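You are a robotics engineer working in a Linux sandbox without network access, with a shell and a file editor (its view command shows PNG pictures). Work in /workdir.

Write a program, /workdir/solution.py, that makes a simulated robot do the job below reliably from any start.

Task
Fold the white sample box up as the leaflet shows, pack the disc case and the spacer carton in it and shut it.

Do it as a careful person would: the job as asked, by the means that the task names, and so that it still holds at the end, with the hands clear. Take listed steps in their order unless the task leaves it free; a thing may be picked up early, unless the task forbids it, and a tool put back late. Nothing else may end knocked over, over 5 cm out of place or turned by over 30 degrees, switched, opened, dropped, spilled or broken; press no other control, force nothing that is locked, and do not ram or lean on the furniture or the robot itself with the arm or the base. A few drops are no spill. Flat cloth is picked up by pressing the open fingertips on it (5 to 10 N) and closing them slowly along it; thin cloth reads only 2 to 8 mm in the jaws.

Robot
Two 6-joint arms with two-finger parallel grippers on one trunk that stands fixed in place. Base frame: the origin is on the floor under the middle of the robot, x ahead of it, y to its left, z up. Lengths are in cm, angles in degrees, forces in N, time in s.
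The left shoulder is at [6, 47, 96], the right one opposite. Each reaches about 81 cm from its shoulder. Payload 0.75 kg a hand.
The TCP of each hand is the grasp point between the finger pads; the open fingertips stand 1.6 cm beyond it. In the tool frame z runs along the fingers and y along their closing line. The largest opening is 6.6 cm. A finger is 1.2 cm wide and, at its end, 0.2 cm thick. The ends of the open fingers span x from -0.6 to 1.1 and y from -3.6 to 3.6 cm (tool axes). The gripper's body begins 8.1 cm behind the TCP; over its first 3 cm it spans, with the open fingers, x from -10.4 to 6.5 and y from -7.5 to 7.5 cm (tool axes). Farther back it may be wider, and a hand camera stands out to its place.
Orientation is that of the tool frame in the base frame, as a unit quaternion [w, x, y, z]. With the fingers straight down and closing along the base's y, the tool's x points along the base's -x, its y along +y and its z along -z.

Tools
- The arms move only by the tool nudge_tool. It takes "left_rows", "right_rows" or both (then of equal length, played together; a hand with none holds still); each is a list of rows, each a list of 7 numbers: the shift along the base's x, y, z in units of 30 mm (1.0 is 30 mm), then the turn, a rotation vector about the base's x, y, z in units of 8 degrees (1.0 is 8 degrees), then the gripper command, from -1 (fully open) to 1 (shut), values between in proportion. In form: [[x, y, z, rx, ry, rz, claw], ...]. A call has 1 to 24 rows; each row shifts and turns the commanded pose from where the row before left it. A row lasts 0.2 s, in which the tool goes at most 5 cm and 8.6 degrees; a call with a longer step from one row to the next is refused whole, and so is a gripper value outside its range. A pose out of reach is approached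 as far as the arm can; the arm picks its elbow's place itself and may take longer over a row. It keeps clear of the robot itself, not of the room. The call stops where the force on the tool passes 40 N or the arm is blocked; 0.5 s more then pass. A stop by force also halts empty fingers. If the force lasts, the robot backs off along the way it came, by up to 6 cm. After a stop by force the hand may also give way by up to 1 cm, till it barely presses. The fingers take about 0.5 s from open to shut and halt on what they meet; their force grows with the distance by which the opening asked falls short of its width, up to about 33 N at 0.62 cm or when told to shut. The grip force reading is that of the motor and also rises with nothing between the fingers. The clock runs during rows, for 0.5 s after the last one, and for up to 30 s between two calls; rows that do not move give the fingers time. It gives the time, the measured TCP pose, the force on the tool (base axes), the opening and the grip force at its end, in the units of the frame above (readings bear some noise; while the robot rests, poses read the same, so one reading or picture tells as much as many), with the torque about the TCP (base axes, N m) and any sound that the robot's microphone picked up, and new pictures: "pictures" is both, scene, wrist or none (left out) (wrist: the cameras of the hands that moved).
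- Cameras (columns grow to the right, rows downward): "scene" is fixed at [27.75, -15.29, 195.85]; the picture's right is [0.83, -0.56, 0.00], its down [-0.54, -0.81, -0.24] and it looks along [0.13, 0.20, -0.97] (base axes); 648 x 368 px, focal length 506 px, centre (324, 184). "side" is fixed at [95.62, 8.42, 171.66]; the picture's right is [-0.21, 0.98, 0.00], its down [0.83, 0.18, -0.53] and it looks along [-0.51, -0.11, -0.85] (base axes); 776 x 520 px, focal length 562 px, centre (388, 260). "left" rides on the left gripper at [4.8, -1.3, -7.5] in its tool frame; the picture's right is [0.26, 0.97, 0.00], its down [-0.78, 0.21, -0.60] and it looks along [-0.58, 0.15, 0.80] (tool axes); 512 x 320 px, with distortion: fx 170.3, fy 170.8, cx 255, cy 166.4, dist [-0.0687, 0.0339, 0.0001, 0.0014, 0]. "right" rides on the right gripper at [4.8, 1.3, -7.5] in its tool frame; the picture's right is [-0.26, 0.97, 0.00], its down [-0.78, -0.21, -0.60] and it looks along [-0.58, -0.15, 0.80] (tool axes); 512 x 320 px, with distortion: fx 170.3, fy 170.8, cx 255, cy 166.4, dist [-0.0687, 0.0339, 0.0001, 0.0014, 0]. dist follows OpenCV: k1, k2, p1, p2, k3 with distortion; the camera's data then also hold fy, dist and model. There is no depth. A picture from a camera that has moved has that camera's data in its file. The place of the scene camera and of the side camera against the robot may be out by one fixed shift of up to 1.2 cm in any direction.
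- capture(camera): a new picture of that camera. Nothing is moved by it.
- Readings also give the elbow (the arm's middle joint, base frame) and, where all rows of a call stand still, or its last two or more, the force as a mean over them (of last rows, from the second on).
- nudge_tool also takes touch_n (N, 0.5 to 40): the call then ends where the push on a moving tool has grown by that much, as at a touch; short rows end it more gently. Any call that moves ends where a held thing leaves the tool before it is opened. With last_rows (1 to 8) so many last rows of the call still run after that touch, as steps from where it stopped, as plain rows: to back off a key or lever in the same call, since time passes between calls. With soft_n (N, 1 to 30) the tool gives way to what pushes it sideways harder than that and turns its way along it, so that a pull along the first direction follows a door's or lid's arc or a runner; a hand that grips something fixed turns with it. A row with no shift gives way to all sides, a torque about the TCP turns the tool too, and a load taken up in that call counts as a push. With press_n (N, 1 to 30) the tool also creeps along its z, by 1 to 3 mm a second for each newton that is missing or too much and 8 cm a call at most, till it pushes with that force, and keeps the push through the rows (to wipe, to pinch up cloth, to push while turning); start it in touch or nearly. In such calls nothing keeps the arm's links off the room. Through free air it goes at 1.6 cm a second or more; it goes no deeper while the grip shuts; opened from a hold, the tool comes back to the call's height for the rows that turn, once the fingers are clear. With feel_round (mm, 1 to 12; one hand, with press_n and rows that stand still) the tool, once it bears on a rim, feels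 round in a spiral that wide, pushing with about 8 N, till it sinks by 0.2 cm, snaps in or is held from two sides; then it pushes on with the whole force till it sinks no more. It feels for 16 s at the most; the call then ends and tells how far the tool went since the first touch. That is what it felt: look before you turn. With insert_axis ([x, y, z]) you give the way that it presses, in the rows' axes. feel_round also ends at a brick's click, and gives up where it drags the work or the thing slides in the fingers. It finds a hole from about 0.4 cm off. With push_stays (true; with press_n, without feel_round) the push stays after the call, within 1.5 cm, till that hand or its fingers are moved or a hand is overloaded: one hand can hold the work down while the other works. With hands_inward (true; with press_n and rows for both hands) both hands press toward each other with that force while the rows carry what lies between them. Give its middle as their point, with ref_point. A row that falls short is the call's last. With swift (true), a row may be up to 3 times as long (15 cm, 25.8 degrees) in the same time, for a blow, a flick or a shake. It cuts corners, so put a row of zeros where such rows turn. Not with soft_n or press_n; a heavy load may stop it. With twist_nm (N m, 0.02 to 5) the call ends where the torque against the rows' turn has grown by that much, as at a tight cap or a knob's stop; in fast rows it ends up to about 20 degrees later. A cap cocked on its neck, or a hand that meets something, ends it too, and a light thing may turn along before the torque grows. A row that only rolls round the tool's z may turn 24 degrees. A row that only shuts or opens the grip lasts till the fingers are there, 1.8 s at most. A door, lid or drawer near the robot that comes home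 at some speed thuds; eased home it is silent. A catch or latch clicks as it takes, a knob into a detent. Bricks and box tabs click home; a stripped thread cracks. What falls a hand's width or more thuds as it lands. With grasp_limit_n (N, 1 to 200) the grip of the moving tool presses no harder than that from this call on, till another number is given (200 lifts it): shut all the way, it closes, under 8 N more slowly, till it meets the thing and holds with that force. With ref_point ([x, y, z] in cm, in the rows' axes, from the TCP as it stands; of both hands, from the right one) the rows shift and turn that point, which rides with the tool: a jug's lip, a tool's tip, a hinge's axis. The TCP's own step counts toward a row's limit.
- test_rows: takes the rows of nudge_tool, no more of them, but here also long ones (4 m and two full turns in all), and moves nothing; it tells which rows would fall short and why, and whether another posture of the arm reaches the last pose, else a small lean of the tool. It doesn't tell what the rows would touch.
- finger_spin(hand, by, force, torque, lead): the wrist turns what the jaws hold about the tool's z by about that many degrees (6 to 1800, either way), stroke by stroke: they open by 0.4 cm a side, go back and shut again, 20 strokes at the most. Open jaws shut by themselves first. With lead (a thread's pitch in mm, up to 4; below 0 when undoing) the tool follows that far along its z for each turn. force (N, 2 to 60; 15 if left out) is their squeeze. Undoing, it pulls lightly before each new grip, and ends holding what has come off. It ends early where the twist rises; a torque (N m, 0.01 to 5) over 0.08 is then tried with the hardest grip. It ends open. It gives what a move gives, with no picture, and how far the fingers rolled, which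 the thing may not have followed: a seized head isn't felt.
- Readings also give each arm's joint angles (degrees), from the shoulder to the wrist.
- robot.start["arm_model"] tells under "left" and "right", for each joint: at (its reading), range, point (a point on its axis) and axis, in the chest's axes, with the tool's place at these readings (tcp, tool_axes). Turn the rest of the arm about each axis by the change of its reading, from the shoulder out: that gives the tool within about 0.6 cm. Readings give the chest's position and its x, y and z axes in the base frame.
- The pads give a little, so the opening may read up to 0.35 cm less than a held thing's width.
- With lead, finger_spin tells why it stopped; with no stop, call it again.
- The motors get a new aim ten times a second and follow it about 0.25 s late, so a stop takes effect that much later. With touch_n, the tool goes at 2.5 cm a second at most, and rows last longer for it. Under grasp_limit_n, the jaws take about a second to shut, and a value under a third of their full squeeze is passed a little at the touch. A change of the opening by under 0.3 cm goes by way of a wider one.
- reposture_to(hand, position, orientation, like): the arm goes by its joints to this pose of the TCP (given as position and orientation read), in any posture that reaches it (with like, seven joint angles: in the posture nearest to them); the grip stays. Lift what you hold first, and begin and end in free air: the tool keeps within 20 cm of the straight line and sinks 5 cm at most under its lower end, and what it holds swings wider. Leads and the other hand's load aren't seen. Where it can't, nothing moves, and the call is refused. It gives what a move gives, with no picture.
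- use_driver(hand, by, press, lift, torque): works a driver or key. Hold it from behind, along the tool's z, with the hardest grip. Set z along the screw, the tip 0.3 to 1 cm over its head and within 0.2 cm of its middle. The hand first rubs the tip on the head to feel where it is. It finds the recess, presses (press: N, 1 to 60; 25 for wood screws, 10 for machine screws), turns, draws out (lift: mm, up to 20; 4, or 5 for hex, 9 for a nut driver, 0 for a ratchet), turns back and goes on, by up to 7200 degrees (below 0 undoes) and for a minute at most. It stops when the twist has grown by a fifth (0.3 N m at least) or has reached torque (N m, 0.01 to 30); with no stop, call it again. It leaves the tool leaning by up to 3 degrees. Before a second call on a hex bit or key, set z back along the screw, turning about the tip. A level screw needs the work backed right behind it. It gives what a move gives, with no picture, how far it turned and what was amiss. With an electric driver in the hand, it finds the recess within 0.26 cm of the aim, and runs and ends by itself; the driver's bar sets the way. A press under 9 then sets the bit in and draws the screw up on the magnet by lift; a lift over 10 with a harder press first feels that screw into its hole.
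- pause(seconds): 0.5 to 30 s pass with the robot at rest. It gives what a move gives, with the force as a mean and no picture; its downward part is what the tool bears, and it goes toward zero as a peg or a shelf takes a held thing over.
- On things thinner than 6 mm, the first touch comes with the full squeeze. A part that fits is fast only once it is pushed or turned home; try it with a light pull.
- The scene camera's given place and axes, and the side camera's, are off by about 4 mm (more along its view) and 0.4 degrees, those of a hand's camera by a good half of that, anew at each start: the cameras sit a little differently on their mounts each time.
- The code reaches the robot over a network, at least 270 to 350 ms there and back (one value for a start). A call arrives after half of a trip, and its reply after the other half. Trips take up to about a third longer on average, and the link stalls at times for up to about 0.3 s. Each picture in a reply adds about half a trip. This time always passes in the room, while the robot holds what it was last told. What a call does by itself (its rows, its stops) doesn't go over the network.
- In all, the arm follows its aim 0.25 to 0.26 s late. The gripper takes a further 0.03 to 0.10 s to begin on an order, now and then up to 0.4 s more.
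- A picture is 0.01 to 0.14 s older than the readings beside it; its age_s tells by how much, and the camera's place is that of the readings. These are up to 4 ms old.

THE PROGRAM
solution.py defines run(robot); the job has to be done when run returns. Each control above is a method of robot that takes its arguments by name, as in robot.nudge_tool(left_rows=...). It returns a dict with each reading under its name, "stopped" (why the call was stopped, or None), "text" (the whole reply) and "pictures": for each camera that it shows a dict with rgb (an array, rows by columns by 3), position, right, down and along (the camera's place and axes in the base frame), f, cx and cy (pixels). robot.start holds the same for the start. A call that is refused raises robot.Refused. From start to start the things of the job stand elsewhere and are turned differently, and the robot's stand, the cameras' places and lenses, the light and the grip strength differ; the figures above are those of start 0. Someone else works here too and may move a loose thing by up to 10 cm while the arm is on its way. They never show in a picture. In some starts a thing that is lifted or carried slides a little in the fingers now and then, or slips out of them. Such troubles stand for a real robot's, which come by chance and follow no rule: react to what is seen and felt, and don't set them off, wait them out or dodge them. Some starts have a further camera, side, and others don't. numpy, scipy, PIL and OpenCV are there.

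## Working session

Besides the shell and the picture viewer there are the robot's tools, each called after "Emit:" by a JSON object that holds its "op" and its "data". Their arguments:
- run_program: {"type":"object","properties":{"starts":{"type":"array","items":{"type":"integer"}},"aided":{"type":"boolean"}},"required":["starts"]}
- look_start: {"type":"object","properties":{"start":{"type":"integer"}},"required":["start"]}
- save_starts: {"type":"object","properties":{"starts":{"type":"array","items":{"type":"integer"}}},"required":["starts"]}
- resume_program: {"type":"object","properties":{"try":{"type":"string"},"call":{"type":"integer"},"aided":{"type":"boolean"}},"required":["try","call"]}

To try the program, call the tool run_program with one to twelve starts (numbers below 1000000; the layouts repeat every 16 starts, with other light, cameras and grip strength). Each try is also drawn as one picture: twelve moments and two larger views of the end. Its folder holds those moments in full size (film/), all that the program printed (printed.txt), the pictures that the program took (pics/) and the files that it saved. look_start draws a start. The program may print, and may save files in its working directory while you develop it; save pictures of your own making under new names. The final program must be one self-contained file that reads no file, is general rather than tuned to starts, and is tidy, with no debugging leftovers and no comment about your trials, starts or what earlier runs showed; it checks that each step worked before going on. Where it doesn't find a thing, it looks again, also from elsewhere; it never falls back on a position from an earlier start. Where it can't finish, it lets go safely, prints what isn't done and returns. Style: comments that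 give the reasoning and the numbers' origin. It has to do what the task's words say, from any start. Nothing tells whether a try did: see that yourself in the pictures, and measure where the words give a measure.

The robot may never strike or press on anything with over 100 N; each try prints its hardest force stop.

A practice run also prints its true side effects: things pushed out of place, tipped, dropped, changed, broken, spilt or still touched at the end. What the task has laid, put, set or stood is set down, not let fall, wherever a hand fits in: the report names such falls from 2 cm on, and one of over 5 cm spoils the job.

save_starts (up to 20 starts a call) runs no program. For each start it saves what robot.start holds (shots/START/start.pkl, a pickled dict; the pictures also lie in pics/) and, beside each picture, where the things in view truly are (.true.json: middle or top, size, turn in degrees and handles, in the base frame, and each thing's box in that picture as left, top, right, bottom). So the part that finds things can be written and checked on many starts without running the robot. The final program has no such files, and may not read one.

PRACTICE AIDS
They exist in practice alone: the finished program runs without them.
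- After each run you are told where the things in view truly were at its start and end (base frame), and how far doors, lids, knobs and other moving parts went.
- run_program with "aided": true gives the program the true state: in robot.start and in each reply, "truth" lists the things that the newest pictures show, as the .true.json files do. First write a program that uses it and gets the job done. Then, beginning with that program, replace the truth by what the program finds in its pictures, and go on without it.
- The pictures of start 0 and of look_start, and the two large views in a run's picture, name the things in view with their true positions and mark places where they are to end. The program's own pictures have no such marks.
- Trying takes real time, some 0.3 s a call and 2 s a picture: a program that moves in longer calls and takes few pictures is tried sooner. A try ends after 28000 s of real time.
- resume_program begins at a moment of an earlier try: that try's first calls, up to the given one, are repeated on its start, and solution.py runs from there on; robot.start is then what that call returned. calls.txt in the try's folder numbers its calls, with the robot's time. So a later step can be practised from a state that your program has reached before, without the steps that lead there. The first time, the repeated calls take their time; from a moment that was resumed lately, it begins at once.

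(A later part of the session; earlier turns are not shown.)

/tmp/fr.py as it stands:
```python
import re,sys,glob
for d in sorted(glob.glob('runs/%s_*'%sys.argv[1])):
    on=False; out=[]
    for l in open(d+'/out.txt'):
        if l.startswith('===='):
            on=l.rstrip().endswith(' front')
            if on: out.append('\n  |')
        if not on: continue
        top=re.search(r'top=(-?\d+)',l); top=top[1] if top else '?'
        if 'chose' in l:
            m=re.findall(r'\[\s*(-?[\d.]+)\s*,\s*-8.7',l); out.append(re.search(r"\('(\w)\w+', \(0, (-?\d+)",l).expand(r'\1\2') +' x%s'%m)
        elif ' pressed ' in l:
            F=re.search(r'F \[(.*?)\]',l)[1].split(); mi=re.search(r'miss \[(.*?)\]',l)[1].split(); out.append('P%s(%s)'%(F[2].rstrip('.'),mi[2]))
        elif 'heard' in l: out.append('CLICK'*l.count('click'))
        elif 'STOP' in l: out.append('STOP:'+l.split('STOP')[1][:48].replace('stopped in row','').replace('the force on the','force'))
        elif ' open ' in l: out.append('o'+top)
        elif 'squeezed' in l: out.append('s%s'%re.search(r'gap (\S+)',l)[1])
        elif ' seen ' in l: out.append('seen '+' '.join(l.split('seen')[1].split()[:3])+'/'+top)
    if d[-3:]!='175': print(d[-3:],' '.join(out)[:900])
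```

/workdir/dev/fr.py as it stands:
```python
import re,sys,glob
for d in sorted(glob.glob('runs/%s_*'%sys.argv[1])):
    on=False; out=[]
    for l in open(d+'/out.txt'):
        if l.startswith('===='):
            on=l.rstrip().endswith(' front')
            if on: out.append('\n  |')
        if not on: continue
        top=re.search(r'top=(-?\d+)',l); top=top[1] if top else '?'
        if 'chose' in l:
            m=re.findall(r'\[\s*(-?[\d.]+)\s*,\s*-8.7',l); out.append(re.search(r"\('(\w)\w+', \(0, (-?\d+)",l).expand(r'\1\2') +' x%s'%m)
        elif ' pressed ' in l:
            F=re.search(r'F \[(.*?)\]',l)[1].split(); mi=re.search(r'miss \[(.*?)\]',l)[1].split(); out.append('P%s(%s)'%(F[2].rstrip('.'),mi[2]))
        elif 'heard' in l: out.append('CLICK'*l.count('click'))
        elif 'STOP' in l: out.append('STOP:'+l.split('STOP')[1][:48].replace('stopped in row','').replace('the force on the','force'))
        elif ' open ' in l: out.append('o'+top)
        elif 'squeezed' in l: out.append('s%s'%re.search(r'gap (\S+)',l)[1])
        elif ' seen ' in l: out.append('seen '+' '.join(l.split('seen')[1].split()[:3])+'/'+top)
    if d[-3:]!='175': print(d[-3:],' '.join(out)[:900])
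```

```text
truly, at the start (base frame, cm): white sample box middle [38.2, 12.2, 74.1], turned 64.0 degrees; disc case middle [54.4, -17.8, 75.1], turned 141.0 degrees; white sample box inside top [38.1, 12.3, 74.3], turned 64.0 degrees; spacer carton middle [65.3, -11.7, 75.1], turned -88.0 degrees; white sample box back wall middle [27.6, 17.3, 74.1], turned to -0.0 degrees (shut 90.0, open 0.0); white sample box right back ear middle [32.8, 27.8, 74.1], turned to 0.0 degrees (shut 90.0, open 0.0); white sample box left back ear middle [22.6, 6.7, 74.1], turned to 0.0 degrees (shut 90.0, open 0.0); white sample box left front ear middle [43.7, -3.5, 74.1], turned to -0.0 degrees (shut 90.0, open 0.0); white sample box left side middle [33.1, 1.6, 74.1], turned to 0.0 degrees (shut 90.0, open 0.0); white sample box right side middle [43.3, 22.7, 74.1], turned to 0.0 degrees (shut 90.0, open 0.0); white sample box lid middle [17.6, 22.1, 74.1], turned to 0.0 degrees (shut 90.0, open 0.0); white sample box right lid wing middle [21.9, 31.9, 74.1], turned to 0.0 degrees (shut 90.0, open 0.0); white sample box left lid wing middle [12.6, 12.6, 74.1], turned to 0.0 degrees (shut 90.0, open 0.0); white sample box front wall middle [48.8, 7.1, 74.1], turned to -0.0 degrees (shut 90.0, open 0.0); white sample box wall top middle [51.4, 5.8, 74.1], turned to -0.0 degrees (shut 90.0, open 0.0); white sample box right front ear middle [53.9, 17.6, 74.1], turned to -0.0 degrees (shut 90.0, open 0.0)
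truly, at the end (base frame, cm): white sample box middle [43.8, -4.6, 74.1], turned 15.0 degrees; disc case middle [42.8, -0.5, 75.4], turned -168.0 degrees; white sample box inside top [43.8, -4.5, 74.3], turned 15.0 degrees; spacer carton middle [44.6, -7.3, 75.4], turned -166.0 degrees; leaflet middle [55.8, 42.2, 87.3], turned -49.0 degrees; white sample box left front ear middle [40.1, -14.7, 76.7], turned to 89.6 degrees (shut 90.0, open 0.0); white sample box wall top middle [46.1, -13.2, 79.3], turned to 90.3 degrees (shut 90.0, open 0.0); white sample box front wall middle [46.1, -13.5, 76.7], turned to 89.4 degrees (shut 90.0, open 0.0); white sample box inner wall middle [46.0, -12.8, 76.7], turned to 88.9 degrees (shut 90.0, open 0.0); white sample box lid flap middle [45.8, -12.4, 76.5], turned to 85.3 degrees (shut 90.0, open 0.0); white sample box left side middle [35.0, -6.9, 76.7], turned to 90.5 degrees (shut 90.0, open 0.0)
truly, parts that move: white sample box back wall turns from 90 (shut) to 0 (open) degrees: -0 at the start, -2 to 90.5 on the way, 87.7 at the end; white sample box right back ear turns from 90 (shut) to 0 (open) degrees: 0 at the start, -77.9 to 158.8 on the way, 89.5 at the end; white sample box left back ear turns from 90 (shut) to 0 (open) degrees: 0 at the start, -77.5 to 155.4 on the way, 89.5 at the end; white sample box left front ear turns from 90 (shut) to 0 (open) degrees: -0 at the start, -77.1 to 153.6 on the way, 89.6 at the end; white sample box left side turns from 90 (shut) to 0 (open) degrees: 0 at the start, 0 to 162.1 on the way, 90.5 at the end; white sample box right side turns from 90 (shut) to 0 (open) degrees: 0 at the start, 0 to 162.2 on the way, 90.6 at the end; white sample box lid turns from 90 (shut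) to 0 (open) degrees: 0 at the start, -0.9 to 94.5 on the way, 94.5 at the end; white sample box right lid wing turns from 90 (shut) to 0 (open) degrees: 0 at the start, 0 to 162 on the way, 96.4 at the end
[no] ls 157 rs 116 [43,-4,7] lbe 32 rbe 21 lfe 21 rfe 20 [39,1,35] inner 153 raise 21 front 48 [45,-4,14] tuck 163 lw 105 rw 93 [44,-4,15] back 40 dc 29 sc 78 lid 38
   #1220 seen 88 94 0.9 gap 6.59 g0 F [ 0. -0.  0.] miss [ 0.14 -0.12  0.17] back=88 RBE=90 LBE=90 LFE=90 LS=90 RS=91 lid=94 RW=96 LW=89 front=89 top=90 RFE=90 inner=89 tuck=85 box 43.8 -4.6 0

start 187: the program ran to its end; ended at 2421 s after 1232 calls; force stops 1, the hardest at 49 N; side effects: none; picture: runs/098_start187/film.png
truly, at the start (base frame, cm): white sample box middle [42.6, 0.6, 74.1], turned -14.0 degrees; disc case middle [35.1, -26.1, 75.1], turned -91.0 degrees; white sample box inside top [42.7, 0.7, 74.3], turned -14.0 degrees; spacer carton middle [53.4, -31.3, 75.1], turned 77.0 degrees; white sample box left side middle [31.3, 3.3, 74.1], turned to 0.0 degrees (shut 90.0, open 0.0); white sample box left back ear middle [34.0, 14.7, 74.1], turned to 0.0 degrees (shut 90.0, open 0.0); white sample box left front ear middle [28.5, -8.1, 74.1], turned to -0.0 degrees (shut 90.0, open 0.0); white sample box back wall middle [45.4, 11.9, 74.1], turned to -0.0 degrees (shut 90.0, open 0.0); white sample box front wall middle [39.9, -10.8, 74.1], turned to -0.0 degrees (shut 90.0, open 0.0); white sample box wall top middle [39.2, -13.7, 74.1], turned to -0.0 degrees (shut 90.0, open 0.0); white sample box inner wall middle [38.5, -16.4, 74.1], turned to -0.0 degrees (shut 90.0, open 0.0); white sample box right side middle [54.0, -2.2, 74.1], turned to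 0.0 degrees (shut 90.0, open 0.0); white sample box right back ear middle [56.8, 9.1, 74.1], turned to 0.0 degrees (shut 90.0, open 0.0); white sample box left lid wing middle [37.7, 25.7, 74.1], turned to 0.0 degrees (shut 90.0, open 0.0); white sample box right front ear middle [51.2, -13.6, 74.1], turned to -0.0 degrees (shut 90.0, open 0.0); white sample box lid middle [48.0, 22.8, 74.1], turned to 0.0 degrees (shut 90.0, open 0.0)
truly, at the end (base frame, cm): white sample box middle [40.2, -6.6, 74.1], turned 3.0 degrees; disc case middle [39.8, -2.6, 75.4], turned 3.0 degrees; white sample box inside top [40.2, -6.4, 74.3], turned 3.0 degrees; spacer carton middle [40.3, -9.6, 75.4], turned 3.0 degrees; white sample box wall top middle [40.7, -15.4, 79.3], turned to 82.2 degrees (shut 90.0, open 0.0); white sample box left front ear middle [34.5, -15.8, 76.7], turned to 89.6 degrees (shut 90.0, open 0.0); white sample box front wall middle [40.7, -15.7, 76.7], turned to 89.5 degrees (shut 90.0, open 0.0); white sample box inner wall middle [40.7, -15.0, 76.8], turned to 96.9 degrees (shut 90.0, open 0.0); white sample box lid flap middle [40.6, -14.6, 76.9], turned to 86.6 degrees (shut 90.0, open 0.0); white sample box right front ear middle [46.8, -15.0, 76.6], turned to 89.6 degrees (shut 90.0, open 0.0); white sample box left side middle [31.0, -7.1, 76.7], turned to 89.7 degrees (shut 90.0, open 0.0); white sample box left lid wing middle [31.4, -6.7, 77.1], turned to 89.2 degrees (shut 90.0, open 0.0); white sample box lid middle [40.1, -5.9, 79.1], turned to 93.2 degrees (shut 90.0, open 0.0)
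truly, parts that move: white sample box left side turns from 90 (shut) to 0 (open) degrees: 0 at the start, 0 to 161.9 on the way, 89.7 at the end; white sample box left back ear turns from 90 (shut) to 0 (open) degrees: 0 at the start, -76.8 to 157.2 on the way, 89.5 at the end; white sample box left front ear turns from 90 (shut) to 0 (open) degrees: -0 at the start, -76.4 to 153.1 on the way, 89.6 at the end; white sample box back wall turns from 90 (shut) to 0 (open) degrees: -0 at the start, -2 to 90.5 on the way, 87.6 at the end; white sample box front wall turns from 90 (shut) to 0 (open) degrees: -0 at the start, -0.3 to 90.6 on the way, 89.5 at the end; white sample box wall top turns from 90 (shut) to 0 (open) degrees: -0 at the start, -7.1 to 84.1 on the way, 82.2 at the end; white sample box inner wall turns from 90 (shut) to 0 (open) degrees: -0 at the start, -0.2 to 154.8 on the way, 96.9 at the end; white sample box right side turns from 90 (shut) to 0 (open) degrees: 0 at the start, 0 to 161.3 on the way, 91.1 at the end
rs 140 ls 109 lbe 21 rbe 23 lfe 18 [40,-3,-3] rfe 32 inner 116 raise 23 STOP@641 STOP@712 front 68 tuck 118 lw 87 rw 100 back 30 dc 30 sc 29 lid 41
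   #1230 seen 88 94 0.9 gap 6.57 g0 F [-1.  3. -1.] miss [-0.14  0.08  0.29] LS=90 LBE=90 LFE=90 back=88 front=90 top=82 inner=97 RS=91 RBE=90 LW=89 RFE=90 lid=93 tuck=87 RW=96 box 40.2 -6.6 0

start 188: the program ran to its end; ended at 2674 s after 1339 calls; force stops 0; side effects: none; picture: runs/098_start188/film.png
truly, at the start (base frame, cm): white sample box middle [34.5, 3.1, 74.1], turned -12.0 degrees; disc case middle [27.3, -31.9, 75.1], turned -112.0 degrees; white sample box inside top [34.6, 3.3, 74.3], turned -12.0 degrees; spacer carton middle [40.0, -34.6, 75.1], turned 139.0 degrees; white sample box front wall middle [32.2, -8.4, 74.1], turned to -0.0 degrees (shut 90.0, open 0.0); white sample box right side middle [46.0, 0.7, 74.1], turned to 0.0 degrees (shut 90.0, open 0.0); white sample box wall top middle [31.6, -11.2, 74.1], turned to -0.0 degrees (shut 90.0, open 0.0); white sample box left side middle [23.1, 5.5, 74.1], turned to 0.0 degrees (shut 90.0, open 0.0); white sample box right front ear middle [43.6, -10.8, 74.1], turned to -0.0 degrees (shut 90.0, open 0.0); white sample box inner wall middle [31.0, -14.0, 74.1], turned to -0.0 degrees (shut 90.0, open 0.0); white sample box back wall middle [36.9, 14.6, 74.1], turned to -0.0 degrees (shut 90.0, open 0.0); white sample box left front ear middle [20.7, -6.0, 74.1], turned to -0.0 degrees (shut 90.0, open 0.0); white sample box right back ear middle [48.4, 12.2, 74.1], turned to 0.0 degrees (shut 90.0, open 0.0); white sample box left back ear middle [25.4, 16.9, 74.1], turned to 0.0 degrees (shut 90.0, open 0.0); white sample box lid middle [39.2, 25.6, 74.1], turned to 0.0 degrees (shut 90.0, open 0.0); white sample box right lid wing middle [49.7, 23.7, 74.1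], turned to 0.0 degrees (shut 90.0, open 0.0)
truly, at the end (base frame, cm): white sample box middle [39.6, -1.5, 74.1], turned -4.0 degrees; disc case middle [39.7, 1.9, 75.4], turned -4.0 degrees; white sample box inside top [39.6, -1.4, 74.3], turned -4.0 degrees; spacer carton middle [39.5, -4.5, 75.4], turned -4.0 degrees; white sample box wall top middle [39.0, -10.4, 79.3], turned to 88.7 degrees (shut 90.0, open 0.0); white sample box left front ear middle [32.8, -9.9, 76.7], turned to 89.6 degrees (shut 90.0, open 0.0); white sample box front wall middle [38.9, -10.7, 76.7], turned to 89.4 degrees (shut 90.0, open 0.0); white sample box inner wall middle [39.0, -10.0, 76.8], turned to 90.5 degrees (shut 90.0, open 0.0); white sample box left back ear middle [33.9, 7.7, 76.7], turned to 89.5 degrees (shut 90.0, open 0.0); white sample box lid flap middle [39.0, -9.5, 76.5], turned to 85.3 degrees (shut 90.0, open 0.0)
truly, parts that move: white sample box front wall turns from 90 (shut) to 0 (open) degrees: -0 at the start, -0.2 to 90.7 on the way, 89.4 at the end; white sample box right side turns from 90 (shut) to 0 (open) degrees: 0 at the start, 0 to 160.8 on the way, 90.9 at the end; white sample box wall top turns from 90 (shut) to 0 (open) degrees: -0 at the start, -2.4 to 90.7 on the way, 88.7 at the end; white sample box left side turns from 90 (shut) to 0 (open) degrees: 0 at the start, 0 to 161 on the way, 90.6 at the end; white sample box right front ear turns from 90 (shut) to 0 (open) degrees: -0 at the start, -72.7 to 151.8 on the way, 89.6 at the end; white sample box inner wall turns from 90 (shut) to 0 (open) degrees: -0 at the start, -0.1 to 153.3 on the way, 90.5 at the end; white sample box back wall turns from 90 (shut) to 0 (open)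 degrees: -0 at the start, -2 to 90.5 on the way, 87.7 at the end; white sample box left front ear turns from 90 (shut) to 0 (open) degrees: -0 at the start, -73.9 to 154.2 on the way, 89.6 at the end
[no] STOP@155 tuck 172 [40,5,-15] ls 107 [40,-0,11] rs 130 lbe 24 rbe 34 [40,-2,-6] lfe 29 rfe 25 inner 113 raise 22 front 66 lw 128 rw 104 back 29 STOP@1163 dc 89 sc 31 lid 43
   #1337 seen 87 94 0.9 gap 6.57 g0 F [-1.  0. -2.] miss [-0.17  0.05 -0.27] front=89 RS=91 top=89 LS=91 RFE=90 inner=90 back=88 LFE=90 RBE=90 LBE=90 lid=94 RW=94 LW=90 tuck=85 box 39.6 -1.5 0

start 191: the program ran to its end; ended at 2397 s after 1136 calls; force stops 2, the hardest at 43 N; side effects: none; picture: runs/098_start191/film.png
truly, at the start (base frame, cm): white sample box middle [30.5, 13.5, 74.1], turned 59.0 degrees; disc case middle [48.2, -5.1, 75.1], turned -160.0 degrees; white sample box inside top [30.4, 13.6, 74.3], turned 59.0 degrees; spacer carton middle [58.5, -9.1, 75.1], turned -130.0 degrees; white sample box right side middle [36.6, 23.6, 74.1], turned to 0.0 degrees (shut 90.0, open 0.0); leaflet middle [54.9, 40.6, 87.3], turned -53.0 degrees; white sample box right back ear middle [26.6, 29.6, 74.1], turned to 0.0 degrees (shut 90.0, open 0.0); white sample box right front ear middle [46.6, 17.4, 74.1], turned to -0.0 degrees (shut 90.0, open 0.0); white sample box back wall middle [20.5, 19.6, 74.1], turned to -0.0 degrees (shut 90.0, open 0.0); white sample box front wall middle [40.5, 7.5, 74.1], turned to -0.0 degrees (shut 90.0, open 0.0); white sample box wall top middle [43.0, 6.0, 74.1], turned to -0.0 degrees (shut 90.0, open 0.0); white sample box left front ear middle [34.5, -2.6, 74.1], turned to -0.0 degrees (shut 90.0, open 0.0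); white sample box inner wall middle [45.4, 4.5, 74.1], turned to -0.0 degrees (shut 90.0, open 0.0); white sample box right lid wing middle [16.2, 34.8, 74.1], turned to 0.0 degrees (shut 90.0, open 0.0); white sample box left side middle [24.4, 3.5, 74.1], turned to 0.0 degrees (shut 90.0, open 0.0); white sample box lid middle [10.9, 25.5, 74.1], turned to 0.0 degrees (shut 90.0, open 0.0)
truly, at the end (base frame, cm): white sample box middle [47.2, 1.1, 74.1], turned 32.0 degrees; disc case middle [44.9, 4.6, 75.4], turned -150.0 degrees; white sample box inside top [47.1, 1.3, 74.3], turned 32.0 degrees; spacer carton middle [48.8, -1.5, 75.4], turned -148.0 degrees; leaflet middle [54.9, 40.6, 87.3], turned -53.0 degrees
truly, parts that move: white sample box right side turns from 90 (shut) to 0 (open) degrees: 0 at the start, 0 to 161.8 on the way, 90.6 at the end; white sample box right back ear turns from 90 (shut) to 0 (open) degrees: 0 at the start, -76.6 to 156.3 on the way, 89.5 at the end; white sample box right front ear turns from 90 (shut) to 0 (open) degrees: -0 at the start, -76.2 to 153.2 on the way, 89.6 at the end; white sample box back wall turns from 90 (shut) to 0 (open) degrees: -0 at the start, -1.8 to 90.5 on the way, 87.7 at the end; white sample box front wall turns from 90 (shut) to 0 (open) degrees: -0 at the start, -0.3 to 90.7 on the way, 89.4 at the end; white sample box wall top turns from 90 (shut) to 0 (open) degrees: -0 at the start, -0.3 to 92.8 on the way, 90.3 at the end; white sample box left front ear turns from 90 (shut) to 0 (open) degrees: -0 at the start, -77.3 to 152.2 on the way, 89.6 at the end; white sample box inner wall turns from 90 (shut) to 0 (open) degrees: -0 at the start, -0.2 to 155.1 on the way, 88.9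 at the end
[39,-2,11] rs 147 ls 120 lbe 20 rbe 21 lfe 18 rfe 19 inner 118 raise 20 front 58 tuck 155 [49,2,34] lw 103 rw 101 back 26 dc 25 sc 28 [48,1,32] lid 51
   #1134 seen 88 94 1.0 gap 6.55 g0 F [-0. -1.  0.] miss [-0.04  0.1   0.01] RS=91 RBE=90 RFE=90 back=88 front=89 top=90 LFE=90 inner=89 RW=97 LS=90 lid=94 LBE=90 LW=91 tuck=86 box 47.2 1.1 0

start 192: the program ran to its end; ended at 2462 s after 1200 calls; force stops 1, the hardest at 42 N; side effects: none; picture: runs/098_start192/film.png
truly, at the start (base frame, cm): white sample box middle [33.7, 9.0, 74.1], turned 36.0 degrees; disc case middle [61.1, -11.1, 75.1], turned -116.0 degrees; white sample box inside top [33.6, 9.1, 74.3], turned 36.0 degrees; spacer carton middle [65.5, 12.3, 75.1], turned -20.0 degrees; white sample box right back ear middle [36.2, 25.3, 74.1], turned to 0.0 degrees (shut 90.0, open 0.0); white sample box right side middle [43.1, 15.9, 74.1], turned to 0.0 degrees (shut 90.0, open 0.0); white sample box back wall middle [26.7, 18.4, 74.1], turned to -0.0 degrees (shut 90.0, open 0.0); white sample box right lid wing middle [28.5, 34.1, 74.1], turned to 0.0 degrees (shut 90.0, open 0.0); leaflet middle [51.7, 46.5, 87.3], turned -38.0 degrees; white sample box lid middle [20.1, 27.5, 74.1], turned to 0.0 degrees (shut 90.0, open 0.0); white sample box right front ear middle [50.1, 6.4, 74.1], turned to -0.0 degrees (shut 90.0, open 0.0); white sample box left back ear middle [17.3, 11.5, 74.1], turned to 0.0 degrees (shut 90.0, open 0.0); white sample box front wall middle [40.6, -0.5, 74.1], turned to -0.0 degrees (shut 90.0, open 0.0); white sample box left side middle [24.2, 2.0, 74.1], turned to 0.0 degrees (shut 90.0, open 0.0); white sample box left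 lid wing middle [11.3, 21.4, 74.1], turned to 0.0 degrees (shut 90.0, open 0.0); white sample box lid flap middle [13.7, 36.1, 74.1], turned to 0.0 degrees (shut 90.0, open 0.0)
truly, at the end (base frame, cm): white sample box middle [46.2, 4.3, 74.1], turned 18.0 degrees; disc case middle [44.8, 8.1, 75.4], turned -164.0 degrees; white sample box inside top [46.1, 4.4, 74.3], turned 18.0 degrees; spacer carton middle [47.2, 1.4, 75.4], turned 18.0 degrees; leaflet middle [51.7, 46.5, 87.3], turned -38.0 degrees; white sample box left back ear middle [37.4, 10.7, 76.7], turned to 89.4 degrees (shut 90.0, open 0.0); white sample box back wall middle [43.3, 13.1, 76.7], turned to 87.4 degrees (shut 90.0, open 0.0); white sample box right back ear middle [49.4, 14.6, 76.7], turned to 89.5 degrees (shut 90.0, open 0.0)
truly, parts that move: white sample box right back ear turns from 90 (shut) to 0 (open) degrees: 0 at the start, -77.1 to 159.3 on the way, 89.5 at the end; white sample box right side turns from 90 (shut) to 0 (open) degrees: 0 at the start, 0 to 162 on the way, 90.6 at the end; white sample box back wall turns from 90 (shut) to 0 (open) degrees: -0 at the start, -2 to 90.5 on the way, 87.4 at the end; white sample box right lid wing turns from 90 (shut) to 0 (open) degrees: 0 at the start, 0 to 156 on the way, 93 at the end; white sample box lid turns from 90 (shut) to 0 (open) degrees: 0 at the start, -1.4 to 94.5 on the way, 90.4 at the end; white sample box right front ear turns from 90 (shut) to 0 (open) degrees: -0 at the start, -76.8 to 153.4 on the way, 89.6 at the end; white sample box left back ear turns from 90 (shut) to 0 (open) degrees: 0 at the start, -77 to 157.9 on the way, 89.4 at the end; white sample box front wall turns from 90 (shut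) to 0 (open) degrees: -0 at the start, -0.3 to 90.7 on the way, 89.4 at the end
rs 140 [39,8,38] ls 185 lbe 24 [44,-4,3] rbe 34 lfe 21 rfe 25 [43,-2,10] [41,2,39] inner 141 raise 21 front 44 [47,2,25] tuck 105 lw 139 rw 79 back 34 dc 34 [46,4,18] sc 46 lid 44
   #1198 seen 88 91 0.9 gap 6.55 g0 F [ 0. -2. -0.] miss [ 0.04 -0.01 -0.09] RBE=90 RS=91 back=87 RW=93 lid=90 RFE=90 LBE=89 front=89 LS=90 LW=90 tuck=89 top=90 inner=89 LFE=90 box 46.2 4.3 0

start 193: the program ran to its end; ended at 2468 s after 1223 calls; force stops 1, the hardest at 45 N; side effects: none; picture: runs/098_start193/film.png
truly, at the start (base frame, cm): white sample box middle [37.0, 10.0, 74.1], turned 51.0 degrees; disc case middle [58.3, -10.4, 75.1], turned 51.0 degrees; white sample box inside top [36.9, 10.1, 74.3], turned 51.0 degrees; spacer carton middle [68.9, -15.9, 75.1], turned 115.0 degrees; white sample box back wall middle [27.9, 17.4, 74.1], turned to -0.0 degrees (shut 90.0, open 0.0); white sample box right back ear middle [35.2, 26.5, 74.1], turned to 0.0 degrees (shut 90.0, open 0.0); white sample box right side middle [44.3, 19.2, 74.1], turned to 0.0 degrees (shut 90.0, open 0.0); white sample box left back ear middle [20.6, 8.2, 74.1], turned to 0.0 degrees (shut 90.0, open 0.0); white sample box left side middle [29.7, 0.9, 74.1], turned to 0.0 degrees (shut 90.0, open 0.0); white sample box lid middle [19.1, 24.4, 74.1], turned to 0.0 degrees (shut 90.0, open 0.0); white sample box front wall middle [46.1, 2.7, 74.1], turned to -0.0 degrees (shut 90.0, open 0.0); white sample box right lid wing middle [25.6, 32.9, 74.1], turned to 0.0 degrees (shut 90.0, open 0.0); white sample box left lid wing middle [12.2, 16.3, 74.1], turned to 0.0 degrees (shut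 90.0, open 0.0); white sample box wall top middle [48.4, 0.9, 74.1], turned to -0.0 degrees (shut 90.0, open 0.0); white sample box right front ear middle [53.5, 11.8, 74.1], turned to -0.0 degrees (shut 90.0, open 0.0); white sample box left front ear middle [38.8, -6.4, 74.1], turned to -0.0 degrees (shut 90.0, open 0.0)
truly, at the end (base frame, cm): white sample box middle [38.4, -0.6, 74.1], turned 15.0 degrees; disc case middle [37.4, 2.8, 75.4], turned 15.0 degrees; white sample box inside top [38.4, -0.5, 74.3], turned 15.0 degrees; spacer carton middle [39.3, -3.3, 75.4], turned 15.0 degrees; leaflet middle [58.6, 31.6, 87.3], turned -43.0 degrees; white sample box left front ear middle [34.8, -10.8, 76.7], turned to 89.6 degrees (shut 90.0, open 0.0); white sample box wall top middle [40.8, -9.2, 79.3], turned to 90.5 degrees (shut 90.0, open 0.0); white sample box front wall middle [40.8, -9.5, 76.7], turned to 89.4 degrees (shut 90.0, open 0.0); white sample box back wall middle [35.9, 8.3, 76.7], turned to 87.7 degrees (shut 90.0, open 0.0); white sample box inner wall middle [40.7, -8.8, 76.7], turned to 88.7 degrees (shut 90.0, open 0.0); white sample box lid flap middle [40.5, -8.4, 76.5], turned to 85.4 degrees (shut 90.0, open 0.0); white sample box right back ear middle [42.1, 9.6, 76.7], turned to 89.5 degrees (shut 90.0, open 0.0); white sample box left back ear middle [30.0, 6.2, 76.7], turned to 89.5 degrees (shut 90.0, open 0.0)
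truly, parts that move: white sample box back wall turns from 90 (shut) to 0 (open) degrees: -0 at the start, -1.3 to 90.5 on the way, 87.7 at the end; white sample box right back ear turns from 90 (shut) to 0 (open) degrees: 0 at the start, -77.6 to 157.4 on the way, 89.5 at the end; white sample box right side turns from 90 (shut) to 0 (open) degrees: 0 at the start, 0 to 162.1 on the way, 90.6 at the end; white sample box left back ear turns from 90 (shut) to 0 (open) degrees: 0 at the start, -75.1 to 157.8 on the way, 89.5 at the end; white sample box left side turns from 90 (shut) to 0 (open) degrees: 0 at the start, 0 to 161.4 on the way, 90.6 at the end; white sample box lid turns from 90 (shut) to 0 (open) degrees: 0 at the start, -1.2 to 94.5 on the way, 94.4 at the end; white sample box front wall turns from 90 (shut) to 0 (open) degrees: -0 at the start, -0.4 to 90.6 on the way, 89.4 at the end; white sample box right lid wing turns from 90 (shut) to 0 (open) degrees: 0 at the start, 0 to 162.3 on the way, 90.1 at the end
ls 183 rs 109 [41,-10,9] lbe 29 rbe 20 lfe 20 rfe 21 inner 110 raise 20 [38,1,36] front 72 [48,0,43] tuck 125 lw 110 rw 117 [38,-1,16] back 53 dc 30 sc 81 lid 39
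   #1221 seen 88 94 0.9 gap 6.60 g0 F [-0.  1. -0.] miss [-0.18  0.25  0.13] back=88 RBE=90 RS=91 LBE=90 LS=91 lid=94 front=89 RW=90 LW=96 top=90 RFE=90 LFE=90 inner=89 tuck=85 box 38.4 -0.6 0

start 194: the program ran to its end; ended at 2617 s after 1283 calls; force stops 2, the hardest at 40 N; side effects: none; picture: runs/098_start194/film.png
truly, at the start (base frame, cm): white sample box middle [38.5, 22.9, 74.1], turned 52.0 degrees; disc case middle [60.9, -15.9, 75.1], turned -143.0 degrees; white sample box inside top [38.3, 23.0, 74.3], turned 52.0 degrees; spacer carton middle [50.0, -6.8, 75.1], turned -16.0 degrees; white sample box right side middle [45.7, 32.2, 74.1], turned to 0.0 degrees (shut 90.0, open 0.0); white sample box back wall middle [29.2, 30.2, 74.1], turned to -0.0 degrees (shut 90.0, open 0.0); leaflet middle [61.9, 37.4, 87.3], turned -58.0 degrees; white sample box right back ear middle [36.5, 39.3, 74.1], turned to 0.0 degrees (shut 90.0, open 0.0); white sample box front wall middle [47.7, 15.7, 74.1], turned to -0.0 degrees (shut 90.0, open 0.0); white sample box right front ear middle [54.9, 24.9, 74.1], turned to -0.0 degrees (shut 90.0, open 0.0); white sample box left side middle [31.3, 13.7, 74.1], turned to 0.0 degrees (shut 90.0, open 0.0); white sample box wall top middle [50.0, 13.9, 74.1], turned to -0.0 degrees (shut 90.0, open 0.0); white sample box left back ear middle [22.1, 20.9, 74.1], turned to 0.0 degrees (shut 90.0, open 0.0); white sample box lid middle [20.4, 37.1, 74.1], turned to 0.0 degrees (shut 90.0, open 0.0); white sample box right lid wing middle [26.8, 45.7, 74.1], turned to 0.0 degrees (shut 90.0, open 0.0); white sample box inner wall middle [52.2, 12.2, 74.1], turned to -0.0 degrees (shut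 90.0, open 0.0)
truly, at the end (base frame, cm): white sample box middle [44.4, 5.5, 74.1], turned 27.0 degrees; disc case middle [42.5, 8.7, 75.4], turned -153.0 degrees; white sample box inside top [44.3, 5.6, 74.3], turned 27.0 degrees; spacer carton middle [45.9, 3.0, 75.4], turned 28.0 degrees; white sample box back wall middle [40.1, 13.7, 76.7], turned to 87.7 degrees (shut 90.0, open 0.0); white sample box left back ear middle [34.7, 10.4, 76.7], turned to 89.5 degrees (shut 90.0, open 0.0); white sample box right back ear middle [45.9, 16.2, 76.7], turned to 89.5 degrees (shut 90.0, open 0.0); leaflet middle [62.0, 37.4, 87.3], turned -57.0 degrees
truly, parts that move: white sample box right side turns from 90 (shut) to 0 (open) degrees: 0 at the start, 0 to 162.3 on the way, 90.2 at the end; white sample box back wall turns from 90 (shut) to 0 (open) degrees: -0 at the start, -2.1 to 90.5 on the way, 87.7 at the end; white sample box right back ear turns from 90 (shut) to 0 (open) degrees: 0 at the start, -78.1 to 156.5 on the way, 89.5 at the end; white sample box front wall turns from 90 (shut) to 0 (open) degrees: -0 at the start, -0.4 to 90.6 on the way, 89.4 at the end; white sample box right front ear turns from 90 (shut) to 0 (open) degrees: -0 at the start, -77.7 to 152.2 on the way, 89.6 at the end; white sample box left side turns from 90 (shut) to 0 (open) degrees: 0 at the start, 0 to 162 on the way, 89.6 at the end; white sample box wall top turns from 90 (shut) to 0 (open) degrees: -0 at the start, -1.4 to 93.9 on the way, 90.7 at the end; white sample box left back ear turns from 90 (shut) to 0 (open) degrees: 0 at the start, -77.3 to 153.3 on the way, 89.5 at the end
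[no] [no] [no] [no] [39,12,42] ls 134 rs 118 lbe 24 [41,-1,10] rbe 34 lfe 18 rfe 25 [37,4,26] inner 156 STOP@628 [43,8,33] lfe 43 raise 23 STOP@705 raise 17 front 41 tuck 87 [47,4,26] lw 148 rw 107 back 31 dc 32 [44,6,28] sc 54 lid 43
   #1281 seen 88 95 0.8 gap 6.61 g0 F [-0. -4.  0.] miss [ 0.09 -0.31 -0.09] RS=90 back=88 RBE=90 front=89 RFE=90 LS=90 top=91 LBE=90 lid=94 RW=90 inner=88 tuck=86 LW=94 LFE=90 box 44.4 5.5 0

start 195: the program ran to its end; ended at 2406 s after 1169 calls; force stops 4, the hardest at 51 N; side effects: none; picture: runs/098_start195/film.png
truly, at the start (base frame, cm): white sample box middle [39.3, 9.7, 74.1], turned 65.0 degrees; disc case middle [58.9, -6.4, 75.1], turned -101.0 degrees; white sample box inside top [39.1, 9.8, 74.3], turned 65.0 degrees; spacer carton middle [66.6, 15.8, 75.1], turned -91.0 degrees; white sample box back wall middle [28.6, 14.6, 74.1], turned to -0.0 degrees (shut 90.0, open 0.0); white sample box right back ear middle [33.5, 25.2, 74.1], turned to 0.0 degrees (shut 90.0, open 0.0); white sample box lid middle [18.4, 19.3, 74.1], turned to 0.0 degrees (shut 90.0, open 0.0); white sample box right side middle [44.1, 20.4, 74.1], turned to 0.0 degrees (shut 90.0, open 0.0); white sample box left back ear middle [23.8, 3.9, 74.1], turned to 0.0 degrees (shut 90.0, open 0.0); white sample box right lid wing middle [22.6, 29.1, 74.1], turned to 0.0 degrees (shut 90.0, open 0.0); white sample box left side middle [34.4, -0.9, 74.1], turned to 0.0 degrees (shut 90.0, open 0.0); white sample box left lid wing middle [13.7, 9.7, 74.1], turned to 0.0 degrees (shut 90.0, open 0.0); white sample box front wall middle [49.9, 4.8, 74.1], turned to -0.0 degrees (shut 90.0, open 0.0); white sample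 box right front ear middle [54.8, 15.5, 74.1], turned to -0.0 degrees (shut 90.0, open 0.0); white sample box wall top middle [52.6, 3.6, 74.1], turned to -0.0 degrees (shut 90.0, open 0.0); white sample box left front ear middle [45.1, -5.8, 74.1], turned to -0.0 degrees (shut 90.0, open 0.0)
truly, at the end (base frame, cm): white sample box middle [46.3, 3.8, 74.1], turned 20.0 degrees; disc case middle [44.8, 7.4, 75.4], turned -162.0 degrees; white sample box inside top [46.2, 4.0, 74.3], turned 20.0 degrees; spacer carton middle [47.2, 1.0, 75.4], turned 19.0 degrees; leaflet middle [42.1, 51.7, 87.3], turned -33.0 degrees; white sample box left back ear middle [37.4, 10.0, 76.7], turned to 89.5 degrees (shut 90.0, open 0.0); white sample box back wall middle [43.2, 12.5, 76.7], turned to 87.7 degrees (shut 90.0, open 0.0); white sample box right back ear middle [49.2, 14.2, 76.7], turned to 89.5 degrees (shut 90.0, open 0.0)
truly, parts that move: white sample box back wall turns from 90 (shut) to 0 (open) degrees: -0 at the start, -2 to 90.5 on the way, 87.7 at the end; white sample box right back ear turns from 90 (shut) to 0 (open) degrees: 0 at the start, -77.4 to 157.8 on the way, 89.5 at the end; white sample box lid turns from 90 (shut) to 0 (open) degrees: 0 at the start, -1.6 to 94.5 on the way, 94.5 at the end; white sample box right side turns from 90 (shut) to 0 (open) degrees: 0 at the start, 0 to 162.1 on the way, 89.6 at the end; white sample box left back ear turns from 90 (shut) to 0 (open) degrees: 0 at the start, -76.8 to 157.1 on the way, 89.5 at the end; white sample box right lid wing turns from 90 (shut) to 0 (open) degrees: 0 at the start, 0 to 161 on the way, 96.1 at the end; white sample box left side turns from 90 (shut) to 0 (open)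 degrees: 0 at the start, 0 to 161.9 on the way, 89.6 at the end; white sample box left lid wing turns from 90 (shut) to 0 (open) degrees: 0 at the start, 0 to 162.4 on the way, 89.4 at the end
STOP@49 [no] [no] [no] ls 118 rs 126 [41,-2,6] lbe 38 rbe 25 lfe 27 rfe 21 inner 142 raise 23 [38,6,25] front 81 tuck 100 [46,0,24] lw 108 rw 96 back 27 dc 35 [46,4,19] sc 56 lid 43
   #1167 seen 88 93 0.9 gap 6.58 g0 F [-1.  1.  0.] miss [-0.16 -0.    0.07] back=88 RBE=90 lid=94 RS=90 LBE=90 RW=96 LS=90 LW=89 front=89 RFE=90 top=91 LFE=90 inner=88 tuck=85 box 46.3 3.8 0

start 196: the program ran to its end; ended at 2175 s after 1095 calls; force stops 0; side effects: none; picture: runs/098_start196/film.png
truly, at the start (base frame, cm): white sample box middle [34.4, 11.7, 74.1], turned 44.0 degrees; disc case middle [64.9, 14.3, 75.1], turned -39.0 degrees; white sample box inside top [34.2, 11.8, 74.3], turned 44.0 degrees; spacer carton middle [52.7, -9.4, 75.1], turned 98.0 degrees; white sample box left front ear middle [34.2, -4.9, 74.1], turned to -0.0 degrees (shut 90.0, open 0.0); white sample box front wall middle [42.6, 3.4, 74.1], turned to -0.0 degrees (shut 90.0, open 0.0); white sample box left side middle [26.0, 3.5, 74.1], turned to 0.0 degrees (shut 90.0, open 0.0); white sample box wall top middle [44.6, 1.3, 74.1], turned to -0.0 degrees (shut 90.0, open 0.0); white sample box inner wall middle [46.6, -0.7, 74.1], turned to -0.0 degrees (shut 90.0, open 0.0); white sample box back wall middle [26.1, 20.1, 74.1], turned to -0.0 degrees (shut 90.0, open 0.0); white sample box right front ear middle [50.9, 11.5, 74.1], turned to -0.0 degrees (shut 90.0, open 0.0); white sample box left back ear middle [17.8, 11.9, 74.1], turned to 0.0 degrees (shut 90.0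, open 0.0); white sample box right back ear middle [34.5, 28.3, 74.1], turned to 0.0 degrees (shut 90.0, open 0.0); white sample box right side middle [42.7, 19.9, 74.1], turned to 0.0 degrees (shut 90.0, open 0.0); white sample box lid middle [18.3, 28.1, 74.1], turned to 0.0 degrees (shut 90.0, open 0.0); white sample box right lid wing middle [25.7, 35.8, 74.1], turned to 0.0 degrees (shut 90.0, open 0.0)
truly, at the end (base frame, cm): white sample box middle [38.2, -0.3, 74.1], turned 16.0 degrees; disc case middle [36.9, 3.2, 75.4], turned 16.0 degrees; white sample box inside top [38.1, -0.1, 74.3], turned 16.0 degrees; spacer carton middle [38.9, -3.1, 75.4], turned 15.0 degrees; leaflet middle [47.5, 41.8, 87.3], turned -54.0 degrees; white sample box left front ear middle [34.6, -10.5, 76.7], turned to 89.6 degrees (shut 90.0, open 0.0); white sample box back wall middle [35.6, 8.7, 76.7], turned to 87.7 degrees (shut 90.0, open 0.0); white sample box wall top middle [40.6, -8.8, 79.2], turned to 93.4 degrees (shut 90.0, open 0.0); white sample box left back ear middle [29.7, 6.5, 76.7], turned to 89.5 degrees (shut 90.0, open 0.0); white sample box right back ear middle [41.8, 10.0, 76.7], turned to 89.5 degrees (shut 90.0, open 0.0); white sample box front wall middle [40.7, -9.1, 76.7], turned to 89.5 degrees (shut 90.0, open 0.0)
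truly, parts that move: white sample box left front ear turns from 90 (shut) to 0 (open) degrees: -0 at the start, -76.5 to 151.8 on the way, 89.6 at the end; white sample box front wall turns from 90 (shut) to 0 (open) degrees: -0 at the start, -0.3 to 90.5 on the way, 89.5 at the end; white sample box left side turns from 90 (shut) to 0 (open) degrees: 0 at the start, 0 to 161.9 on the way, 89.6 at the end; white sample box wall top turns from 90 (shut) to 0 (open) degrees: -0 at the start, -0.1 to 94.7 on the way, 93.4 at the end; white sample box inner wall turns from 90 (shut) to 0 (open) degrees: -0 at the start, -0.2 to 107.1 on the way, 85.8 at the end; white sample box back wall turns from 90 (shut) to 0 (open) degrees: -0 at the start, -1.4 to 90.5 on the way, 87.7 at the end; white sample box right front ear turns from 90 (shut) to 0 (open) degrees: -0 at the start, -77.1 to 153.5 on the way, 89.6 at the end; white sample box left back ear turns from 90 (shut) to 0 (open) degrees: 0 at the start, -76.9 to 154.3 on the way, 89.5 at the end
rs 115 ls 189 [43,-11,21] lbe 37 rbe 19 lfe 22 rfe 18 inner 95 raise 22 [35,-0,27] front 84 [48,-5,34] tuck 86 lw 76 rw 95 [39,0,15] back 40 dc 35 sc 31 lid 44
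   #1093 seen 88 94 1.0 gap 6.56 g0 F [ 1.  1. -1.] miss [-0.38 -0.1  -0.21] LFE=90 front=90 LS=90 top=93 inner=86 back=88 RFE=90 LBE=90 RBE=90 RS=90 lid=94 RW=91 tuck=86 LW=93 box 38.2 -0.3 0
```

```bash
cd /workdir; python3 dev/fr.py 098 | cut -c1-220; cat src/k_job.py; sed -n 380,469p src/i_fold.py
```

```text
182 
  | seen 88.5+-0.6 true 88.6;/? r-20 x['7.'] s0.80 o69 s0.84 P32(0.06) CLICKCLICK o94 P30(-0.21) seen 89 90 90/93
183 
  | STOP: the front wall has not stayed ajar 0.0 gap 1.96 seen 42 4 95/40 seen 3 2 94/40 
  | r-20 x['7.'] s1.32 CLICKCLICK o82 s0.84 P33(-0.19) o92 P30(-0.31) seen 90 90 90/93
185 
  | r-20 x['7.'] s0.96 o60 s0.80 P34(-0.07) CLICKCLICK o85 P31(-0.35) seen 88 90 90/92
186 
  | r-20 x['7.'] s1.32 o60 s0.80 P31(0.11) o69 o69 s0.82 P29(0.) P36(-0.02) CLICKCLICK o94 P33(-0.3) seen 90 90 90/92
187 
  | r20 x['-7.'] s4.28 o30 s1.02 P14(-2.53) P17(-2.64) P18(-2.79) P22(-2.9) o54 o49 s0.80 P4(-4.13) P8(-4.41) P10(-4.72) P10(-5.5) o49 o48 s0.80 P3(-4.25) P8(-4.54) P8(-4.79) P11(-5.5) o49 P11(-5.51) P13(-5.53) P21(-5.53
  | r20 x['-7.'] s0.81 o59 s0.80 P26(0.21) P33(0.2) o69 o69 s0.83 P25(0.1) P32(0.09) o70 o69 s0.83 P28(0.09) P32(0.09) o70 P33(0.08) seen 51 29 90/36 STOP: the front wall has not locked 1.0 gap 0.00 g5 F seen 53 30 88/36
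  | r20 x['-7.'] s0.81 o65 s0.81 P25(0.19) P31(0.19) o69 o69 s0.83 P28(0.14) P30(0.13) o71 o71 s0.83 P28(0.07) P31(0.07) o72 P31(0.04) CLICKCLICK seen 87 90 90/84
188 
  | r20 x['-7.'] s4.15 o57 s0.78 P26(0.29) P28(0.29) P35(0.28) o69 o69 s0.81 P25(0.24) P30(0.23) P34(0.22) CLICKCLICK o84 P31(0.) seen 88 90 90/90
191 
  | r10 x['-7.'] s1.41 o60 s0.81 P30(0.07) P32(0.06) o69 o69 s0.85 P30(-0.01) CLICKCLICK o81 P27(-0.15) P34(-0.15) seen 88 91 91/92
192 
  | r-20 x['7.'] s1.08 o62 s0.82 P33(0.07) CLICKCLICK o92 P30(-0.23) seen 90 90 90/92
193 
  | seen 88.3+-0.3 true 88.7;/? r-20 x['7.'] s0.86 o62 s0.81 P32(0.03) CLICKCLICK o80 P29(-0.16) P32(-0.17) seen 89 90 90/92
194 
  | STOP: the front wall has not stayed ajar 0.0 gap 1.99 seen -0 6 72/-1 seen 1 6 72/-1 
  | r-20 x['7.'] s1.32 o64 s0.81 P34(0.16) CLICKCLICK o93 P32(-0.15) seen 90 90 90/92
195 
  | seen 87.3+-0.6 true 88.1;/? r-20 x['7.'] s0.81 o72 s0.84 P35(-0.24) CLICKCLICK o89 P32(-0.46) seen 91 90 90/92
196 
  | seen 88.2+-0.5 true 87.9;/? r-20 x['7.'] s1.40 CLICKCLICK o85 s0.84 P32(-0.49) o94 P29(-0.61) P34(-0.63) seen 91 90 90/94

# ---------------------------------------------------------------- the job

class Job(Packer):
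    """Takes the steps in turn, and takes a step again if something stopped it."""

    def tidy(self):
        """Clears the items out of the place where the blank is folded. One that has been moved is
        moved again if it can now get farther, as by the other hand."""
        def worth(item):
            now = self.aside(item, item.ground())
            if now >= 2 or item.name not in self.stowed:
                return now < 2
            stowage = self.find_stowage(item)
            return stowage and self.aside(item, stowage[3]) > now + 4

        for _ in range(6 * ("front" in self.todo)):
            items = list(filter(worth, self.loose))
            if not items:
                break
            self.clear(items)

    def next_step(self):
        """The box can be moved only by a flap that stands, so any flap in reach may come first."""
        if self.handles():
            return self.todo[0]
        # The box creeps a little under the strokes, so a flap with reach to spare is better.
        for flaps, spare in ((SIDES, 2), (SIDES, 0.7), (LID_FLAPS, 1), (SIDES + LID_FLAPS, 0), (SIDES + LID_FLAPS, -0.7)):
            for flap in flaps:
                if self.plan(self.roles[flap], least=spare):
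                    return flap
        raise Failed("no hand reaches a flap of the box")

    def glance(self):
        """Someone may have moved an item."""
        view = self.picture("scene")
        for item in self.loose:
            before = item.c
            if self.spot_item(view, item) and np.linalg.norm(item.c - before) > 3:
                self.stowed.discard(item.name)

    def perform(self, step):
        # The front wall locks only between upright sides. The tuck has to meet the front wall
        # from outside, so it stays short of square.
        goals = {**dict.fromkeys(SIDES, (94, 4)), "inner": (90, 4), **dict.fromkeys(LID_FLAPS, (92, 4)), "tuck": (80, 3)}
        if step in goals:
            self.crease(step, *goals[step])
        elif step in EARS:
            self.fold_ear(step)
        elif step in ("raise", "front", "back", "lid"):
            {"raise": self.raise_front, "front": self.lock_front, "back": self.raise_back, "lid": self.shut}[step]()
        else:
            self.pack(next(item for item in self.items if item.name == step))

    def free_hands(self):
        """Puts back what a hand still carries, and lifts the hands off the work. Returns those."""
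        if self.carried and self.arms[self.carried[0]].grips():
            with suppress(Stopped):
                self.place(*self.carried)
        self.carried = None
        low = [hand for hand, arm in self.arms.items() if arm.pose()[0][2] < TABLE + 22]
        for arm in self.arms.values():
            arm.held = np.zeros((0, 3))
        for hand in sorted(low, key=lambda h: self.arms[h].load[2], reverse=True):
            with suppress(Stopped):
                self.withdraw(hand)
        return low

    def recover(self, step):
        """After a stop, nothing is taken for granted that the step may have changed."""
        hinges = chain(step) if step in EARS else [step] * (step in HINGES and step not in FRONT[:1] + LID)
        guesses = {hinge: (self.tracker.angles()[hinge], 12) for hinge in hinges}
        for hand in sorted(self.free_hands(), key=lambda h: np.linalg.norm(self.local(h)[0]))[:1]:
            if guesses:
                self.measure(hand, guesses, 1.0)
        if step in ("raise", "front"):
            self.see_front()
        if step in LID or "back" not in self.todo:
            self.see_lid()
        self.park(*HANDS)
        self.tracker.disturb(0.5, 1.5)
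        self.look("scene")
        if self.tracker.share < 0.75:
            self.seek("box", self.spot_box_nearby)
        for item in self.loose:
            self.seek_item(item)

    def work(self):
        step, stopped, stops = None, False, Counter()
        while self.todo:
            try:
                if stopped:
                    self.recover(step)
                step, stopped = None, False
                self.glance()
                self.tidy()
                step = self.next_step()
                self.perform(step)
                self.todo.remove(step)
                self.doubt = 0
            except Failed as stop:
                self.note("STOP " + str(stop), "left", stops[step])
                self.doubt, stopped = stops[step], True
                stops[step] += 1
                if stops[step] > 7:
                    raise
        self.park(*HANDS)


def run(robot):
    job = Job(robot)
    try:
        job.survey()
        job.work()
    except (Failed, robot.Refused) as failure:
        with suppress(Failed, robot.Refused):
            job.free_hands()
            job.park(*HANDS)
        print("Not done, because %s: %s" % (failure, ", ".join(job.todo)))
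        if low:
            self.redo(low, "the %s has been knocked back" % low[0])

    def raise_front(self):
        """Lifts the front wall by the inner wall, so that it stays ajar and a fingertip gets under it."""
        self.check(dict.fromkeys(EARS[2:], 78))
        hand, settings = self.brace("raise")
        angle = self.tracker.angles()["front"]
        self.approach(hand, *front_pinch(settings, angle, 4.5)[:2], 4)
        self.go(hand, (*front_pinch(settings, angle)[:2], 4), (None, None, 0), (), (), (), grasp_limit_n=20)
        self.note("pinched", hand, 0)
        self.go(hand, *(front_pinch(settings, a) for a in np.linspace(angle, 42, 8)), step=0.5)
        self.note("raised", hand, 50)
        self.call("pause", seconds=4)
        self.go(hand, *(front_pinch(settings, a) for a in (34, 26, 18)), (None, None, 4), (), (*front_pinch(settings, 18, 4.5)[:2], OPEN))
        self.measure(hand, {"front": (20, 5), "inner": (self.tracker.angles()["inner"] - 5, 5)}, 0.2)

    def see_front(self):
        rolled = self.tracker.angles()["top"], self.tracker.angles()["inner"]
        self.see_from_afar(FRONT, [(angle, *rolled) for angle in (0, 18, 35)] + [SPRUNG, WEDGED, LOCKED])

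    def redo(self, steps, reason):
        self.todo[:0] = steps
        raise Stopped(reason)

    def bear_down(self, hand):
        """Presses until over 30 N are read. Much more would risk the force stop, as the reading
        jumps by 3 N from one call to the next."""
        arm = self.arms[hand]
        load = max(26, -arm.load[2])
        for _ in range(4):
            self.go(hand, (None, None, None, -load * EZ), ())
            self.note("pressed", hand, load)
            if arm.force[2] > 30:
                break
            load += min(4, 0.7 * (33 - arm.force[2]))

    def lock_front(self):
        """Raises the front wall with the outer finger, then rolls the inner wall over the ears
        with the inner finger and squeezes its tabs into the slots."""
        angle = self.tracker.angles()["front"]
        if angle < 75:      # else its tabs may have clicked before something stopped the step
            self.clicks = 0
        if angle < 9:
            self.redo(["raise"], "the front wall has not stayed ajar")
        hand, settings, (helper, (top, R)) = self.brace("front")
        u, z = spoke(5.9, angle)
        self.approach(hand, *front_pose(settings, u + 1.2, z + HOVER, 32, OPEN))
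        self.go(hand, front_pose(settings, u + 1.2, max(z - 0.8, 0.5), 32, OPEN))
        self.settle(hand)
        self.note("beside", hand, 0)
        self.go(hand, *(front_lift(settings, a) for a in np.arange(angle - 5, 70, 6)), step=0.7, grasp_limit_n=25)
        self.note("lift", hand, 70)
        self.push(hand, [front_lift(settings, a) for a in (76, 82, 84, 84)], 4)
        self.push(hand, [front_roll(settings, a) for a in (70, 85, 100, 110, 120, 130, 140, 150, 160, 170, 180)], 4)
        self.go(hand, (None, None, 0), (), (), ())
        self.note("squeezed", hand, 0)
        for hinge, angle in (("front", 90), ("top", 55), ("inner", 124)):
            self.tracker.expect(hinge, angle, 1)
        self.let_go(helper)
        self.approach(helper, top + 3.5 * EZ, R, 0)
        self.go(helper, (top + 0.8 * EZ,))
        self.go(helper, (top,))
        # The inner wall only slides down while the jaws ease off. A light press brings its tabs
        # to the floor, the squeeze then draws them over the slots, and a hard press snaps them in.
        for _ in range(3):
            self.go(helper, (None, None, None, -15 * EZ), (), step=0.3)
            self.go(hand, *EASE)
            self.note("open", hand, 1.35)
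            self.arms[hand].goal = self.arms[hand].q.copy()
            self.go(hand, (front_roll(settings, 180)[0], None, 1.35), (None, None, 0), (), (), (), grasp_limit_n=200)
            self.note("squeezed", hand, 0)
            if self.arms[hand].gap > 0.92:      # the tabs drag on the floor too hard for the grip
                self.go(helper, (None, None, None, -5 * EZ), (), ())
            self.bear_down(helper)
            self.go(hand, *EASE)
            self.note("open", hand, 1.35)
            if self.clicks:
                break
        self.go(hand, (None, None, 0), (), (), ())      # once more, for the second tab
        self.bear_down(helper)
        self.go(hand, *EASE)
        self.let_go(helper)
        p, R, _ = front_roll(settings, 180)
        self.go(hand, (p, R, None, 0 * EZ), (p, R, 2.6), (), (p + 6 * EZ,), (None, None, OPEN))
        self.see(hand, FRONT, [SPRUNG, LOCKED])
        if not self.clicks or self.tracker.angles()["front"] < 75:
            raise Stopped("the front wall has not locked")
        for hinge in FRONT + SIDES + EARS[2:]:
            self.tracker.expect(hinge, 90, 0.7)
```

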